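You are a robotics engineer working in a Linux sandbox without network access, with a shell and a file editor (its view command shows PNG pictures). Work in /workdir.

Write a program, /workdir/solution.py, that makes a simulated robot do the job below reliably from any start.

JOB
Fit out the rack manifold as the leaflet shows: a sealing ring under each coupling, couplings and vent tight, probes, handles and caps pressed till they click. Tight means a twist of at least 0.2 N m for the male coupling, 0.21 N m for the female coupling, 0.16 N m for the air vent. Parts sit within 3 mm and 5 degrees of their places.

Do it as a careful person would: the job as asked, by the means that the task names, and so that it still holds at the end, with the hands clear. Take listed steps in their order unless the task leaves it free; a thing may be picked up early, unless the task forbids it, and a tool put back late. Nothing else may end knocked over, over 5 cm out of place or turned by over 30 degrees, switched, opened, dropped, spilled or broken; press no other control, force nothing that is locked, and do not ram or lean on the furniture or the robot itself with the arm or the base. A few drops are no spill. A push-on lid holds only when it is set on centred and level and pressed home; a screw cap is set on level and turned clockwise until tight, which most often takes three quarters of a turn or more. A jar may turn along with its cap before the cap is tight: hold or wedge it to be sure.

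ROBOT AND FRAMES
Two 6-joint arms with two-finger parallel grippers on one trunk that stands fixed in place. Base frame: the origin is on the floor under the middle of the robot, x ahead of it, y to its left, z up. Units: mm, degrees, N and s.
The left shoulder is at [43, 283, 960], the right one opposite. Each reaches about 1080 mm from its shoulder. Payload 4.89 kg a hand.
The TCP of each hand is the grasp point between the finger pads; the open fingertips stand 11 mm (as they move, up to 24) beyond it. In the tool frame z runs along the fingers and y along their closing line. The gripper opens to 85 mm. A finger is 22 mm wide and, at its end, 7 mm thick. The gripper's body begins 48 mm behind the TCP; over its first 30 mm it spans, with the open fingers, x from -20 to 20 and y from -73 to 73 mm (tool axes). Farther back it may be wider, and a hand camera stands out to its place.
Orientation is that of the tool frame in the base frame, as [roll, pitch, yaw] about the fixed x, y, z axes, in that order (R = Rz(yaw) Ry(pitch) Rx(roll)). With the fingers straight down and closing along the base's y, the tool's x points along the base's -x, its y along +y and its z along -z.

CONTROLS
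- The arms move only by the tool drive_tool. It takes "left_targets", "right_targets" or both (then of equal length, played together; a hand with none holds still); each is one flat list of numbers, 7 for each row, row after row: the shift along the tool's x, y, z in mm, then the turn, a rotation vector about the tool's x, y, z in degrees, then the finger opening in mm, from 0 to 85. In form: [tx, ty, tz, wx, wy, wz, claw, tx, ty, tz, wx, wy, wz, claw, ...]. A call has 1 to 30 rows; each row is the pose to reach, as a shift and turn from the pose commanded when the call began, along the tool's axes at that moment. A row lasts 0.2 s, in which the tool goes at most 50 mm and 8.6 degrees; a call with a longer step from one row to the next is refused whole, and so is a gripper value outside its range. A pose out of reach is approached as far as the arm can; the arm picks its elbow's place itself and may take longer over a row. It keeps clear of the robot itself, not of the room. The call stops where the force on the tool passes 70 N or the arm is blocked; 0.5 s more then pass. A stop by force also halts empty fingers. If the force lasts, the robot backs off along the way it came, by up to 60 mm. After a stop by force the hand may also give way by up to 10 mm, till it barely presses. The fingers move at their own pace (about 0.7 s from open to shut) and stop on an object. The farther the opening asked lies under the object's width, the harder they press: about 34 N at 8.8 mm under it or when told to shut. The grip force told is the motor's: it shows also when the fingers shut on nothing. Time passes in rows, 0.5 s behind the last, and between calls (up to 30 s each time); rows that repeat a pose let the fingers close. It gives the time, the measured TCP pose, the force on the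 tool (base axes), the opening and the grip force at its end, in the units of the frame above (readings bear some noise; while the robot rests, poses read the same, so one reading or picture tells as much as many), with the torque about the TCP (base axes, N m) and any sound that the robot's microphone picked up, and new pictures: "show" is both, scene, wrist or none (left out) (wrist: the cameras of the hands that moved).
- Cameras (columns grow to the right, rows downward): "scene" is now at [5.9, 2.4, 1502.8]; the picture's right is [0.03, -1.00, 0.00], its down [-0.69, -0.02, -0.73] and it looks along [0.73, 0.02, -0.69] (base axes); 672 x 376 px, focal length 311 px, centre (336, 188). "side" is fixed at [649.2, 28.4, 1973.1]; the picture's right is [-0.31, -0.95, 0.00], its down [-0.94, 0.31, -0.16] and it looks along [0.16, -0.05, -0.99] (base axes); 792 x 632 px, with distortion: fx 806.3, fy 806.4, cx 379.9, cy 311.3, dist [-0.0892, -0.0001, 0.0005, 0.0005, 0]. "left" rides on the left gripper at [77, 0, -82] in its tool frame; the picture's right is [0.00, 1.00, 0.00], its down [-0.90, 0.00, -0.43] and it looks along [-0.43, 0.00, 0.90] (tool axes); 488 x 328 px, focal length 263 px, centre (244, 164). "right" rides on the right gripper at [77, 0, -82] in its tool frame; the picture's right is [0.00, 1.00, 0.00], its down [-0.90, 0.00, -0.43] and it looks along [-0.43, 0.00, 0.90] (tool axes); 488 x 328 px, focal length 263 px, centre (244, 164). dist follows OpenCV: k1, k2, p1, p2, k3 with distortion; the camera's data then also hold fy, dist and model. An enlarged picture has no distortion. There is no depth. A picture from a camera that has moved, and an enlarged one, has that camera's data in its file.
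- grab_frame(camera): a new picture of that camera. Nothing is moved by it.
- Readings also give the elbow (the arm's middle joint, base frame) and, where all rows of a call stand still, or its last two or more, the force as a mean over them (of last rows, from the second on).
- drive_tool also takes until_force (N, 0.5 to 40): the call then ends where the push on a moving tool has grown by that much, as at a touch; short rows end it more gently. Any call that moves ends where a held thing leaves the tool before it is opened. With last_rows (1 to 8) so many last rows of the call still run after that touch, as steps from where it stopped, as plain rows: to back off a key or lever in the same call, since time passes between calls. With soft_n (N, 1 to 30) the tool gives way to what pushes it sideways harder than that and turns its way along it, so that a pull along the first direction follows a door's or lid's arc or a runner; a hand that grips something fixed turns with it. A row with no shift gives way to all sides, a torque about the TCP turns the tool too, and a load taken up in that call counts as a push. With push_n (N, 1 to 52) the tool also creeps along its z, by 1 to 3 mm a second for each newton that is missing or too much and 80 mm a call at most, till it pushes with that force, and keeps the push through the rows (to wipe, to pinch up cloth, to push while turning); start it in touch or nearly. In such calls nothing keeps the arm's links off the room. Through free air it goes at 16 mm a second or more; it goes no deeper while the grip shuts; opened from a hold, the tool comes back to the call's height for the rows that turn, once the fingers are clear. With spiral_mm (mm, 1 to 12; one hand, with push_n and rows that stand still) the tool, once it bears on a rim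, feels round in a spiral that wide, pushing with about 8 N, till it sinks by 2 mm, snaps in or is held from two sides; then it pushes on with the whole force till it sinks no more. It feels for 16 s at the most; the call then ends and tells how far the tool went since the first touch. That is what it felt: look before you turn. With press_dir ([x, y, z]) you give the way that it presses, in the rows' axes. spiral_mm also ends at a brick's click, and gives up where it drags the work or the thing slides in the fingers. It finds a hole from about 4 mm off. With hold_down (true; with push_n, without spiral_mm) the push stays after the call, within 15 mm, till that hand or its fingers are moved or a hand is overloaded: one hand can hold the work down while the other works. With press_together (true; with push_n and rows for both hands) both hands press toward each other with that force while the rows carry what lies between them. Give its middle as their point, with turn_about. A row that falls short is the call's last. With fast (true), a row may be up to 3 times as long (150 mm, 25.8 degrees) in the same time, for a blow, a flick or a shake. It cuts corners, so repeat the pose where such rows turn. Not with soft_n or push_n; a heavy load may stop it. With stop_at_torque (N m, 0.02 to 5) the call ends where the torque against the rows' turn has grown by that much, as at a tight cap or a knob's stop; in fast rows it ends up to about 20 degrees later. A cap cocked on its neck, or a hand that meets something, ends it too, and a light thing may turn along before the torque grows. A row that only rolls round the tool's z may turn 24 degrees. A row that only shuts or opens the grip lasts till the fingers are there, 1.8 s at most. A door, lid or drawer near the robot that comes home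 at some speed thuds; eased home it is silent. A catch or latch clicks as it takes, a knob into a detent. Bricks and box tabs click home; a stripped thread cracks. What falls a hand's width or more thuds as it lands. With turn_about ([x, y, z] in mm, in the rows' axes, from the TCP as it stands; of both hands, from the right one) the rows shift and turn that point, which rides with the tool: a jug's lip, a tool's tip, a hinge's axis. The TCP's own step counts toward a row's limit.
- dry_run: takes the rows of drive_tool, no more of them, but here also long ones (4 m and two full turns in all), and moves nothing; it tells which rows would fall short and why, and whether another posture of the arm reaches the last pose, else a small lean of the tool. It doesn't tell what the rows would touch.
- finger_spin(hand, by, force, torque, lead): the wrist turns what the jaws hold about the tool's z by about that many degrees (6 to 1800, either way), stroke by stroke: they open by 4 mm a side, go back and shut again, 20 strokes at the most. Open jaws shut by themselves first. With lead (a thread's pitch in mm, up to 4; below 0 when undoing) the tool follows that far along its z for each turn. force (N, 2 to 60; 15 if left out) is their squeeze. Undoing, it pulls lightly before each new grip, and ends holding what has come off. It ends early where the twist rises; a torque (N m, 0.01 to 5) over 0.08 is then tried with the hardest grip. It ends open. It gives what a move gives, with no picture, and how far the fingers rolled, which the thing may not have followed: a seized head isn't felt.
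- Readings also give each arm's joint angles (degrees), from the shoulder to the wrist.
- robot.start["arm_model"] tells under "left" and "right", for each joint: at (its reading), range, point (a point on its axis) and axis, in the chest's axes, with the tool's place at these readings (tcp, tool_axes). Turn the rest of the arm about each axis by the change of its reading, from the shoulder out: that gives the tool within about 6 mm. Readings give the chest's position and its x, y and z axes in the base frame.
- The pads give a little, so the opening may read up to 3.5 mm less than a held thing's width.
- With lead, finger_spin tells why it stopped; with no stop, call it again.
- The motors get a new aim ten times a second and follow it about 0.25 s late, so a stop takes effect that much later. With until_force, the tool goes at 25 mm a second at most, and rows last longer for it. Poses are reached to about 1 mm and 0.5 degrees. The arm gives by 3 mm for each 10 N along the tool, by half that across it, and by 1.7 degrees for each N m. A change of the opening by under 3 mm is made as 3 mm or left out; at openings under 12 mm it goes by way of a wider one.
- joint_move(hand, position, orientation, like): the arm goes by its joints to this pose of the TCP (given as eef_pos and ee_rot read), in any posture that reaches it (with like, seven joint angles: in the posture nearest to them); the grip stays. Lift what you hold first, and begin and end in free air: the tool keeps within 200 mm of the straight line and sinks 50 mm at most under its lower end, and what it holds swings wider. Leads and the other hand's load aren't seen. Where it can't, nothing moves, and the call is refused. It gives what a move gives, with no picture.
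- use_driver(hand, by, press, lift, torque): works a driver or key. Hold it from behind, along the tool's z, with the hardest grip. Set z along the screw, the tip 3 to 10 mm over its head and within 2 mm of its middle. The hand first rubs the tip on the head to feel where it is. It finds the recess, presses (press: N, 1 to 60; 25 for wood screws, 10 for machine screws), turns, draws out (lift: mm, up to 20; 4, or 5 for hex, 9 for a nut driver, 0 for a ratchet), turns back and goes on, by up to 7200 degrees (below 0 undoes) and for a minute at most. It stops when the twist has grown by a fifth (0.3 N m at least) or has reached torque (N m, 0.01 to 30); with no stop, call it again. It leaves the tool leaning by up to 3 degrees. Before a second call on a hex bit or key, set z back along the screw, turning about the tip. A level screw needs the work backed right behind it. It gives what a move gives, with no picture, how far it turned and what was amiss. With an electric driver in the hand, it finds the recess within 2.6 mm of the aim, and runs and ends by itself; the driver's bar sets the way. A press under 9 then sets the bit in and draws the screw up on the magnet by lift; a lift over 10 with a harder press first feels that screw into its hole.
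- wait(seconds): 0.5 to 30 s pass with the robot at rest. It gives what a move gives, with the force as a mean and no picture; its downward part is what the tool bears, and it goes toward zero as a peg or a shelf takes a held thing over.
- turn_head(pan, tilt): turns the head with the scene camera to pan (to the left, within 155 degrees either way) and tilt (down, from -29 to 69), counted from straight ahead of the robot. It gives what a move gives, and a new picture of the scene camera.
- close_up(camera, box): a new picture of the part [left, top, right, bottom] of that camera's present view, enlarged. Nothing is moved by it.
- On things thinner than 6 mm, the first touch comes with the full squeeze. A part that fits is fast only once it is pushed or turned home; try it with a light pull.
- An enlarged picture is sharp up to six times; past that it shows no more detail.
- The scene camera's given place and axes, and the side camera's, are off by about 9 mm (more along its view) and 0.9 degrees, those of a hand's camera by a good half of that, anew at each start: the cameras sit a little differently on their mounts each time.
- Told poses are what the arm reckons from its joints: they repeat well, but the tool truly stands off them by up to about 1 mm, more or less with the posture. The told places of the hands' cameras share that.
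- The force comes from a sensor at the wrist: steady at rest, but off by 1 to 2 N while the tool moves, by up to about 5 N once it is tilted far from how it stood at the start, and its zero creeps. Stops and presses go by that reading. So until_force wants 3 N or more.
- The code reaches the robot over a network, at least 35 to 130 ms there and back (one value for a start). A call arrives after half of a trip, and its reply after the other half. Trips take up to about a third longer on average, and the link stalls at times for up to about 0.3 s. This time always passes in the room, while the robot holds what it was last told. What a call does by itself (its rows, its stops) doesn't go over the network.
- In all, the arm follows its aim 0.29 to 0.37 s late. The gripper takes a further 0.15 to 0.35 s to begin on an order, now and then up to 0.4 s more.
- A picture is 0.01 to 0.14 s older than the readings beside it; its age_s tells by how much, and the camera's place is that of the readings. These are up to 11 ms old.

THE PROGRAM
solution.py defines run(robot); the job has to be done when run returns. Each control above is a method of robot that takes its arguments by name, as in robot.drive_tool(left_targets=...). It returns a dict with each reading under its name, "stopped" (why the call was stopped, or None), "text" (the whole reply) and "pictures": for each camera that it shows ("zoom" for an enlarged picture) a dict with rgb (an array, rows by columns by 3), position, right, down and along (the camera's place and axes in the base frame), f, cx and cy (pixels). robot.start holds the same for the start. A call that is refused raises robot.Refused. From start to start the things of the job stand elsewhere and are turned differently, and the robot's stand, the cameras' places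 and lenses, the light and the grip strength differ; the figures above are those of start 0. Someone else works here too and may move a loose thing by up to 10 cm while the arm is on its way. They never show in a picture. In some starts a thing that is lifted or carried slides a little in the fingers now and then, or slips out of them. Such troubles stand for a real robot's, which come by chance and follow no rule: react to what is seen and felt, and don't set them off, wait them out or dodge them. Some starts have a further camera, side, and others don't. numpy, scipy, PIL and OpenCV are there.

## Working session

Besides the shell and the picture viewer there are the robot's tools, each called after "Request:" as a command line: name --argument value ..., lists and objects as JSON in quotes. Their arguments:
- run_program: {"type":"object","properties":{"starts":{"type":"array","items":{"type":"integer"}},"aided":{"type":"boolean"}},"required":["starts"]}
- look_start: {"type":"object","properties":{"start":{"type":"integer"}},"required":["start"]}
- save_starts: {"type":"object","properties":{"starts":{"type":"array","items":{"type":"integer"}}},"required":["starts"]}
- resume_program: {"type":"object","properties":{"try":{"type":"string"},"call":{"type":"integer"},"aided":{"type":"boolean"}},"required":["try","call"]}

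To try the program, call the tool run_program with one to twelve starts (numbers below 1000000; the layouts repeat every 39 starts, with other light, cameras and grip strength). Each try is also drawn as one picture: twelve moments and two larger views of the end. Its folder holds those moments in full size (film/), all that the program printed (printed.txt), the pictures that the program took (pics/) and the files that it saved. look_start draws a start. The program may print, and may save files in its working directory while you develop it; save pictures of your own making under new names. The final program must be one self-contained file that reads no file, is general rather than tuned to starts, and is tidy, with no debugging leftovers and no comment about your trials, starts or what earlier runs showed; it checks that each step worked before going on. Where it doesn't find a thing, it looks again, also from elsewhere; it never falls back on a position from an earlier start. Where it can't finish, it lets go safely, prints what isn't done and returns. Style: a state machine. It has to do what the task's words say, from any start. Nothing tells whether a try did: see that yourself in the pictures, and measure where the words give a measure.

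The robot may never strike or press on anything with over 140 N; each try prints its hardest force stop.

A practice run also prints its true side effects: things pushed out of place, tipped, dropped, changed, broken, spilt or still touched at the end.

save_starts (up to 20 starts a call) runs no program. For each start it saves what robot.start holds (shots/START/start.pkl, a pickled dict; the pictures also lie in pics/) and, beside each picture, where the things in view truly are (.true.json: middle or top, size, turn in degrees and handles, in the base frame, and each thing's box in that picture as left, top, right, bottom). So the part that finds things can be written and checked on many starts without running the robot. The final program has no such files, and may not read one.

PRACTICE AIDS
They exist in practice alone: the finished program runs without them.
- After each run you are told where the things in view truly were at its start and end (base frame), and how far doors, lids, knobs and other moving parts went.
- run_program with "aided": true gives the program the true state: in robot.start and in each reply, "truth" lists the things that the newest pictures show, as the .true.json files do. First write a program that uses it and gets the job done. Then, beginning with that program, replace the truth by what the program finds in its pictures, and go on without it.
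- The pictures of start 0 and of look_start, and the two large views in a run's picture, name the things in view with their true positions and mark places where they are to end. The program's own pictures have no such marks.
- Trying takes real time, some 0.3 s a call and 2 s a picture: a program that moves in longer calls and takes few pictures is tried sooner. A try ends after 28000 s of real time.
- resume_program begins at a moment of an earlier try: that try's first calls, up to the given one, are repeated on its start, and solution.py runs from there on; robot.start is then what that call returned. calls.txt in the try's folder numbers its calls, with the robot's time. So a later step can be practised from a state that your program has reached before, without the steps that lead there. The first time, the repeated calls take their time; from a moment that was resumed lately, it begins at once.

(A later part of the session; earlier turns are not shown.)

Request:
run_program --starts '[0]' --aided true

```text
start 0: the program ran to its end; ended at 1 s after 8 calls; force stops 0; side effects: none; picture: runs/003_start0/film.png
truly, at the start (base frame, mm): rack manifold middle [790.0, 17.0, 777.0], turned -90.0 degrees; small sealing ring middle [701.0, 271.0, 761.0], turned -84.0 degrees; large sealing ring middle [695.0, 326.0, 761.0], turned -84.0 degrees; small sealing ring middle [763.0, 278.0, 761.0], turned -84.0 degrees; large sealing ring middle [756.0, 333.0, 761.0], turned -84.0 degrees; male coupling middle [915.0, -64.0, 752.0], turned 124.0 degrees; small dust cap middle [615.0, -246.0, 750.0], turned 22.0 degrees; female coupling middle [842.0, -290.0, 764.0], turned -27.0 degrees; large dust cap middle [976.0, -380.0, 747.0],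 turned 54.0 degrees; temperature probe middle [937.0, 214.0, 749.0], turned -119.0 degrees; valve handle middle [940.0, 299.0, 747.0], turned -136.0 degrees; male coupling middle [727.0, -285.0, 762.0], turned 163.0 degrees; small dust cap middle [940.0, -131.0, 750.0], turned 136.0 degrees; female coupling middle [831.0, -204.0, 764.0], turned -111.0 degrees; large dust cap middle [925.0, -236.0, 747.0], turned -154.0 degrees; temperature probe middle [821.0, 268.0, 759.0], turned 171.0 degrees
truly, at the end (base frame, mm): rack manifold middle [790.0, 17.0, 777.0], turned -90.0 degrees; small sealing ring middle [701.0, 271.0, 761.0], turned -84.0 degrees; large sealing ring middle [695.0, 326.0, 761.0], turned -84.0 degrees; small sealing ring middle [763.0, 278.0, 761.0], turned -84.0 degrees; large sealing ring middle [756.0, 333.0, 761.0], turned -84.0 degrees; male coupling middle [915.0, -64.0, 752.0], turned 124.0 degrees; small dust cap middle [615.0, -246.0, 750.0], turned 22.0 degrees; female coupling middle [842.0, -290.0, 764.0], turned -27.0 degrees; large dust cap middle [976.0, -380.0, 747.0], turned 54.0 degrees; temperature probe middle [937.0, 214.0, 749.0], turned -119.0 degrees; valve handle middle [940.0, 299.0, 747.0], turned -136.0 degrees; male coupling middle [727.0, -285.0, 762.0], turned 163.0 degrees; small dust cap middle [940.0, -131.0, 750.0], turned 136.0 degrees; female coupling middle [831.0, -204.0, 764.0], turned -111.0 degrees; large dust cap middle [925.0, -236.0, 747.0], turned -154.0 degrees; temperature probe middle [821.0, 268.0, 759.0], turned 171.0 degrees
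ght': (3,), 'down': (3,), 'along': (3,), 'f': 4226.0, 'cx': 236.9, 'cy': 1127.1, 'age_s': 0.1, 'rgb': (632, 792, 3)}
4.18 times; it has an f, cx and cy of its own
[{'name': 'rack manifold', 'centre': [790.0, 17.0, 777.0], 'size': [334.0, 165.0, 74.0], 'yaw': -90.0, 'tilt': 0, 'foot_top_z': [740.0, 814.0]}, {'name': 'small sealing ring', 'centre': [701.0, 271.0, 761.0], 'size': [24.0, 24.0, 3.0], 'yaw': -84.0, 'tilt': 0, 'foot_top_z': [760.0, 763.0]}, {'name': 'large sealing ring', 'centre': [695.0, 326.0, 761.0], 'size': [29.0, 29.0, 3.0], 'yaw': -84.0, 'tilt': 0, 'foot_top_z': [760.0, 763.0]}, {'name': 'small sealing ring', 'centre': [763.0, 278.0, 761.0], 'size': [24.0, 24.0, 3.0], 'yaw': -84.0, 'tilt': 0, 'foot_top_z': [760.0, 763.0]}, {'name': 'large sealing ring', 'centre': [756.0, 333.0, 761.0], 'size': [29.0, 29.0, 3.0], 'yaw': -84.0, 'tilt': 0, 'foot_top_z': [760.0, 763.0]}, {'name': 'male coupling', 'centre': [915.0, -64.0, 752.0], 'size': [24.0, 28.0, 57.0], 'yaw': 124.0, 'tilt': 94, 'foot_top_z': [738.0, 766.0]}, {'name': 'small dust cap', 'centre': [615.0, -246.0, 750.0], 'size': [21.0, 21.0, 20.0], 'yaw': 22.0, 'tilt': 0, 'foot_top_z': [740.0, 760.0]}, {'name': 'female coupling', 'centre': [842.0, -290.0, 764.0], 'size': [28.0, 32.0, 61.0], 'yaw': -27.0, 'tilt': 90, 'foot_top_z': [750.0, 778.0]}, {'name': 'large dust cap', 'centre': [976.0, -380.0, 747.0], 'size': [32.0, 32.0, 15.0], 'yaw': 54.0, 'tilt': 0, 'foot_top_z': [740.0, 755.0]}, {'name': 'temperature probe', 'centre': [937.0, 214.0, 749.0], 'size': [18.0, 18.0, 55.0], 'yaw': -119.0, 'tilt': 90, 'foot_top_z': [740.0, 758.0]}, {'name': 'valve handle', 'centre': [940.0, 299.0, 747.0], 'size': [50.0, 15.0, 23.0], 'yaw': -136.0, 'tilt': 90, 'foot_top_z': [740.0, 755.0]}, {'name': 'male coupling', 'centre':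 [727.0, -285.0, 762.0], 'size': [24.0, 28.0, 57.0], 'yaw': 163.0, 'tilt': 94, 'foot_top_z': [748.0, 776.0]}, {'name': 'small dust cap', 'centre': [940.0, -131.0, 750.0], 'size': [21.0, 21.0, 20.0], 'yaw': 136.0, 'tilt': 0, 'foot_top_z': [740.0, 760.0]}, {'name': 'female coupling', 'centre': [831.0, -204.0, 764.0], 'size': [28.0, 32.0, 61.0], 'yaw': -111.0, 'tilt': 90, 'foot_top_z': [750.0, 778.0]}, {'name': 'large dust cap', 'centre': [925.0, -236.0, 747.0], 'size': [32.0, 32.0, 15.0], 'yaw': -154.0, 'tilt': 0, 'foot_top_z': [740.0, 755.0]}, {'name': 'temperature probe', 'centre': [821.0, 268.0, 759.0], 'size': [18.0, 18.0, 55.0], 'yaw': 171.0, 'tilt': 90, 'foot_top_z': [750.0, 768.0]}]
```

```bash
cd /workdir; ls -R runs/003_start0; cat runs/003_start0/calls.txt; head -c 1500 runs/003_start0/printed.txt
```

```text
runs/003_start0:
calls.txt
film
film.png
pics
printed.txt
solution.py

runs/003_start0/film:
00_0s.png
01_0s.png
02_0s.png
03_0s.png
04_0s.png
05_0s.png
06_1s.png
07_1s.png
08_1s.png
09_1s.png
10_1s.png
11_1s.png

runs/003_start0/pics:
000_left.json
000_left.png
000_right.json
000_right.png
000_scene.json
000_scene.png
000_side.json
000_side.png
001_zoom.json
001_zoom.png
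002_zoom.json
002_zoom.png
003_zoom.json
003_zoom.png
004_zoom.json
004_zoom.png
005_zoom.json
005_zoom.png
006_zoom.json
006_zoom.png
007_zoom.json
007_zoom.png
008_zoom.json
008_zoom.png
1 0.1 s close_up
2 0.2 s close_up
3 0.4 s close_up
4 0.5 s close_up
5 0.6 s close_up
6 0.8 s close_up
7 0.9 s close_up
8 1.0 s close_up
dict_keys(['stopped', 'text', 'clock', 'left_eef_pos', 'left_ee_rot', 'left_ft_force', 'left_wrist_torque', 'left_opening', 'left_finger_force', 'left_joint angles', 'left_elbow', 'right_eef_pos', 'right_ee_rot', 'right_ft_force', 'right_wrist_torque', 'right_opening', 'right_finger_force', 'right_joint angles', 'right_elbow', 'chest position', 'chest axes', 'head pan, tilt', 'truth', 'pictures', 'arm_model'])
['rack manifold', 'small sealing ring', 'large sealing ring', 'small sealing ring', 'large sealing ring', 'male coupling', 'small dust cap', 'female coupling', 'large dust cap', 'temperature probe', 'valve handle', 'male coupling', 'small dust cap', 'female coupling', 'large dust cap', 'temperature probe']
dict_keys(['stopped', 'text', '2.36 times; it has an f, cx and cy of its own', 'truth', 'pictures']) {'position': (3,), 'right': (3,), 'down': (3,), 'along': (3,), 'f': 1899.2, 'cx': 528.8, 'cy': 738.8, 'age_s': 0.096, 'rgb': (632, 792, 3)}
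dict_keys(['stopped', 'text', '4.57 times; it has an f, cx and cy of its own', 'truth', 'pictures']) {'position': (3,), 'right': (3,), 'down': (3,), 'along': (3,), 'f': 3688.1, 'cx': 997.9, 'cy': 1131.3, 'age_s': 0.035, 'rgb': (632, 792, 3)}
dict_keys(['stopped', 'text', '4.89 times; it has an f, cx and cy of its own', 'truth', 'pictures']) {'position': (3,), 'right': (3,), 'down': (3,), 'along': (3,), 'f': 3943.1, 'cx': 296.7, 'cy': 1396.1, 'age_s': 0.041, 'rgb': (632, 792, 3)}
dict_keys(['stopped', 'text', '4.89 times; it has an 
```

View /workdir/runs/003_start0/pics/001_zoom.png

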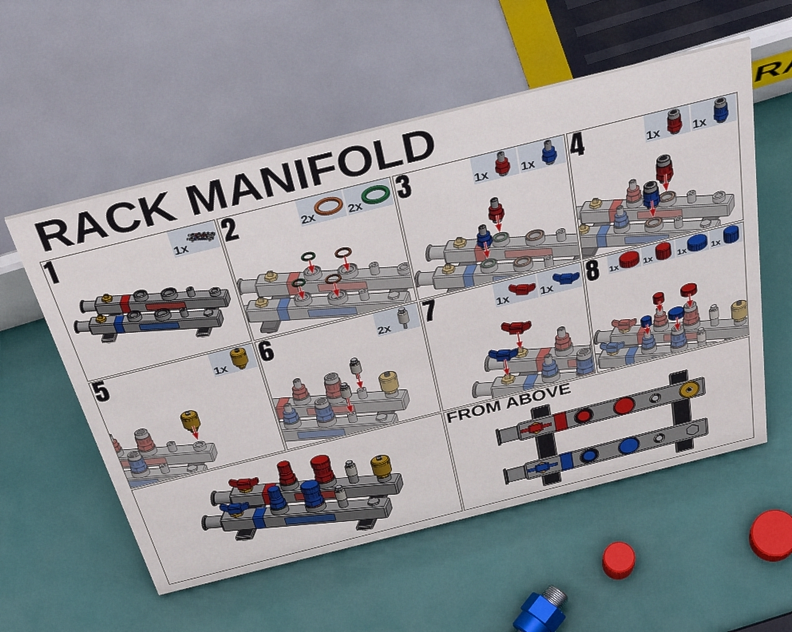

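View /workdir/runs/003_start0/pics/006_zoom.png

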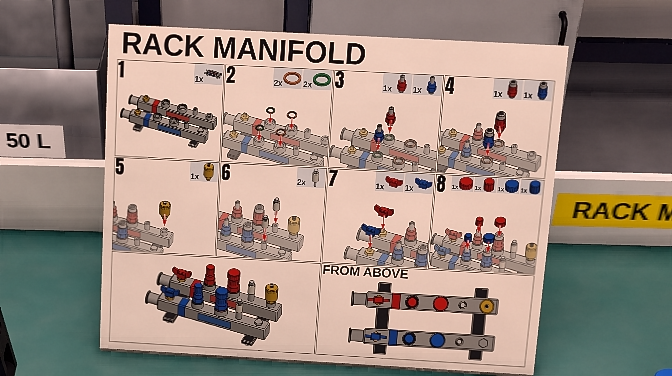

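View /workdir/runs/003_start0/pics/007_zoom.png

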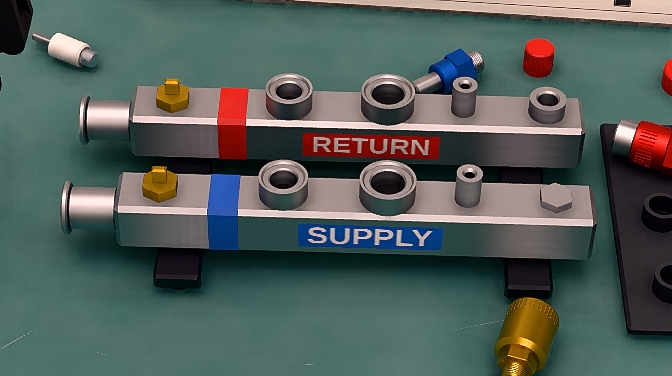

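View /workdir/runs/003_start0/pics/008_zoom.png

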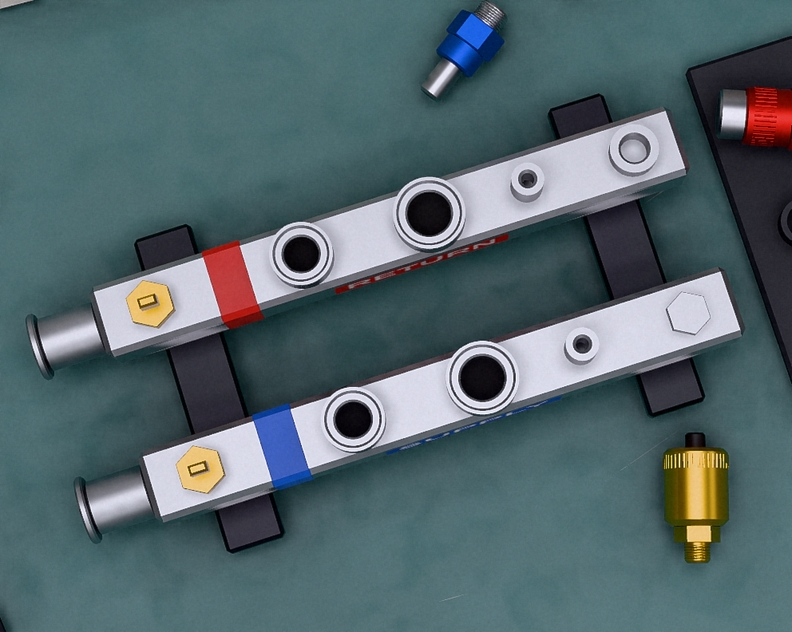

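```bash
cd /workdir
cat > solution.py <<'EOF'
import numpy as np, pickle, os, sys
def run(robot):
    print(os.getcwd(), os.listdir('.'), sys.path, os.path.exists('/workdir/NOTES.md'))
    for c in [(500,290),(540,320),(170,440),(185,330),(130,490),(520,200)]:
        r=robot.close_up(camera='side',box=[c[0]-66,c[1]-53,c[0]+66,c[1]+53])
    for box in [(385,165,465,210),(200,175,290,225),(300,72,360,106),(355,85,415,119),(300,105,360,139),(355,105,415,139),(352,125,412,159),(300,128,360,162)]:
        r=robot.close_up(camera='scene',box=list(box))
    print(r['text'])
EOF
```

```text
(no output)
```

Request:
run_program --starts '[0]'

```text
start 0: the program ran to its end; ended at 2 s after 14 calls; force stops 0; side effects: none; picture: runs/004_start0/film.png
truly, at the start (base frame, mm): rack manifold middle [790.0, 17.0, 777.0], turned -90.0 degrees; small sealing ring middle [701.0, 271.0, 761.0], turned -84.0 degrees; large sealing ring middle [695.0, 326.0, 761.0], turned -84.0 degrees; small sealing ring middle [763.0, 278.0, 761.0], turned -84.0 degrees; large sealing ring middle [756.0, 333.0, 761.0], turned -84.0 degrees; male coupling middle [915.0, -64.0, 752.0], turned 124.0 degrees; small dust cap middle [615.0, -246.0, 750.0], turned 22.0 degrees; female coupling middle [842.0, -290.0, 764.0], turned -27.0 degrees; large dust cap middle [976.0, -380.0, 747.0], turned 54.0 degrees; temperature probe middle [937.0, 214.0, 749.0], turned -119.0 degrees; valve handle middle [940.0, 299.0, 747.0], turned -136.0 degrees; male coupling middle [727.0, -285.0, 762.0], turned 163.0 degrees; small dust cap middle [940.0, -131.0, 750.0], turned 136.0 degrees; female coupling middle [831.0, -204.0, 764.0], turned -111.0 degrees; large dust cap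 middle [925.0, -236.0, 747.0], turned -154.0 degrees; temperature probe middle [821.0, 268.0, 759.0], turned 171.0 degrees
truly, at the end (base frame, mm): rack manifold middle [790.0, 17.0, 777.0], turned -90.0 degrees; small sealing ring middle [701.0, 271.0, 761.0], turned -84.0 degrees; large sealing ring middle [695.0, 326.0, 761.0], turned -84.0 degrees; small sealing ring middle [763.0, 278.0, 761.0], turned -84.0 degrees; large sealing ring middle [756.0, 333.0, 761.0], turned -84.0 degrees; male coupling middle [915.0, -64.0, 752.0], turned 124.0 degrees; small dust cap middle [615.0, -246.0, 750.0], turned 22.0 degrees; female coupling middle [842.0, -290.0, 764.0], turned -27.0 degrees; large dust cap middle [976.0, -380.0, 747.0], turned 54.0 degrees; temperature probe middle [937.0, 214.0, 749.0], turned -119.0 degrees; valve handle middle [940.0, 299.0, 747.0], turned -136.0 degrees; male coupling middle [727.0, -285.0, 762.0], turned 163.0 degrees; small dust cap middle [940.0, -131.0, 750.0], turned 136.0 degrees; female coupling middle [831.0, -204.0, 764.0], turned -111.0 degrees; large dust cap middle [925.0, -236.0, 747.0], turned -154.0 degrees; temperature probe middle [821.0, 268.0, 759.0], turned 171.0 degrees
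11.06 times; it has an f, cx and cy of its own
```

```bash
cd /workdir; cat > tile.py <<'EOF'
import sys
from PIL import Image, ImageDraw
def tile(paths,out,cols,w,label=True):
    ims=[p if not isinstance(p,str) else Image.open(p).convert('RGB') for p in paths]
    h=max(int(i.size[1]*w/i.size[0]) for i in ims)
    rows=(len(ims)+cols-1)//cols
    W=Image.new('RGB',(cols*w,rows*h))
    d=ImageDraw.Draw(W)
    for k,i in enumerate(ims):
        W.paste(i.resize((w,int(i.size[1]*w/i.size[0])),Image.LANCZOS),((k%cols)*w,(k//cols)*h))
        if label and isinstance(paths[k],str): d.text(((k%cols)*w+3,(k//cols)*h+2),paths[k].split('/')[-1],fill=(255,255,0))
    W.save(out)
if __name__=='__main__':
    tile(sys.argv[4:],sys.argv[1],int(sys.argv[2]),int(sys.argv[3]))
EOF
python3 tile.py pics/m1.png 3 520 runs/004_start0/pics/00[1-6]_zoom.png; python3 tile.py pics/m2.png 2 620 runs/004_start0/pics/00[7-9]_zoom.png runs/004_start0/pics/01[0-4]_zoom.png
```

```text
(no output)
```

View /workdir/pics/m1.png

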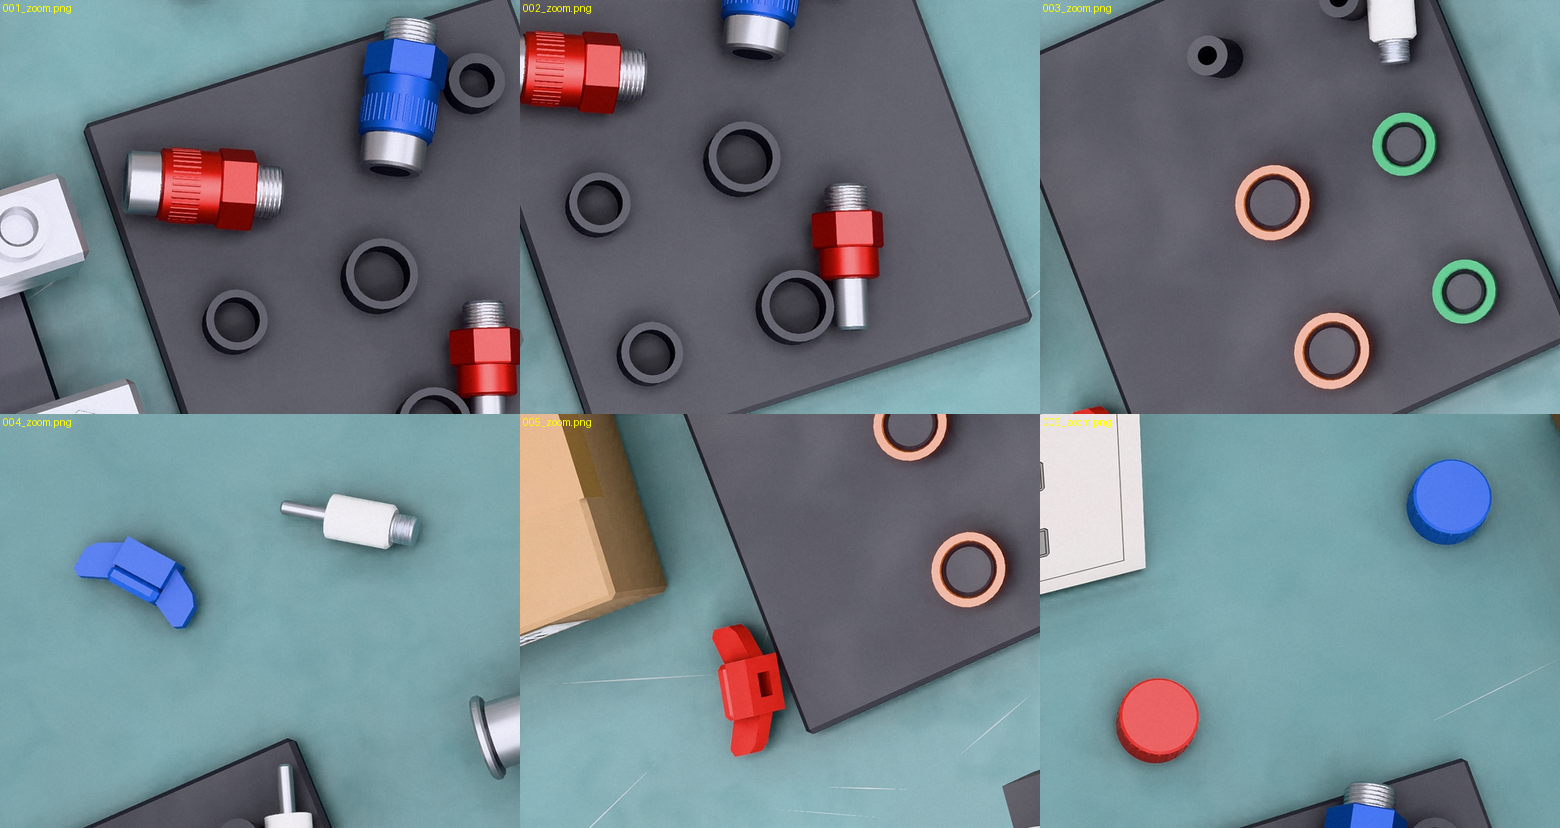

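View /workdir/pics/m2.png

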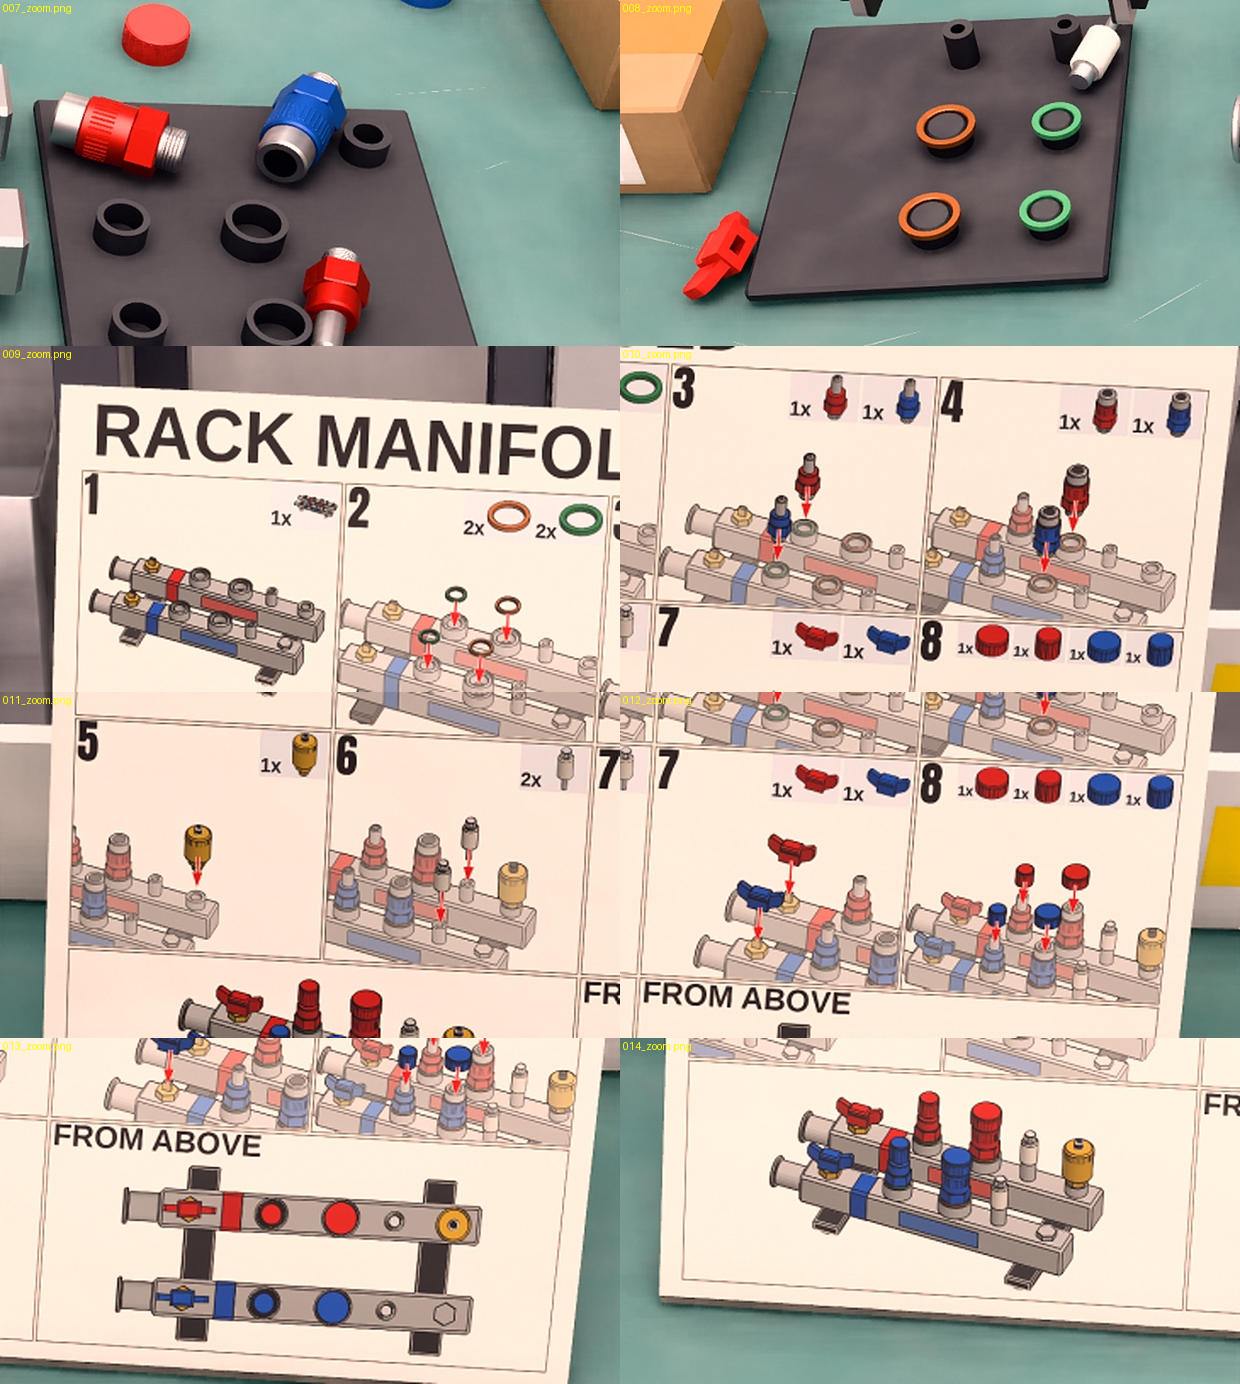

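```bash
cd /workdir; cat > ortho_all.py <<'EOF'
import pickle, numpy as np, cv2
from PIL import Image
from tile import tile
def ortho(p,z=750,s=0.72):
    xs=np.arange(1060,470,-1/s); ys=np.arange(560,-520,-1/s)
    X,Y=np.meshgrid(xs,ys,indexing='ij')
    P=np.stack([X,Y,np.full_like(X,z)],-1)-p['position']
    u=P@p['right']/(P@p['along']); v=P@p['down']/(P@p['along'])
    if 'dist' in p:
        r2=u*u+v*v; k=1+p['dist'][0]*r2+p['dist'][1]*r2*r2; u=u*k; v=v*k
    return cv2.remap(p['rgb'],(u*p['f']+p['cx']).astype('f4'),(v*p['f']+p['cy']).astype('f4'),cv2.INTER_CUBIC)
ims=[]
for s in range(39):
    d=pickle.load(open(f'shots/{s}/start.pkl','rb'))
    o=ortho(d['pictures']['side']).copy(); cv2.putText(o,str(s),(5,25),0,0.9,(255,255,0),2)
    ims.append(Image.fromarray(o))
order=[s for s in range(39) if s not in (0,2,3,4,6)]
for k in range(0,len(order),12):
    tile([ims[s] for s in order[k:k+12]],f'pics/lay{k//12}.png',3,640)
EOF
python3 ortho_all.py
```

```text
(no output)
```

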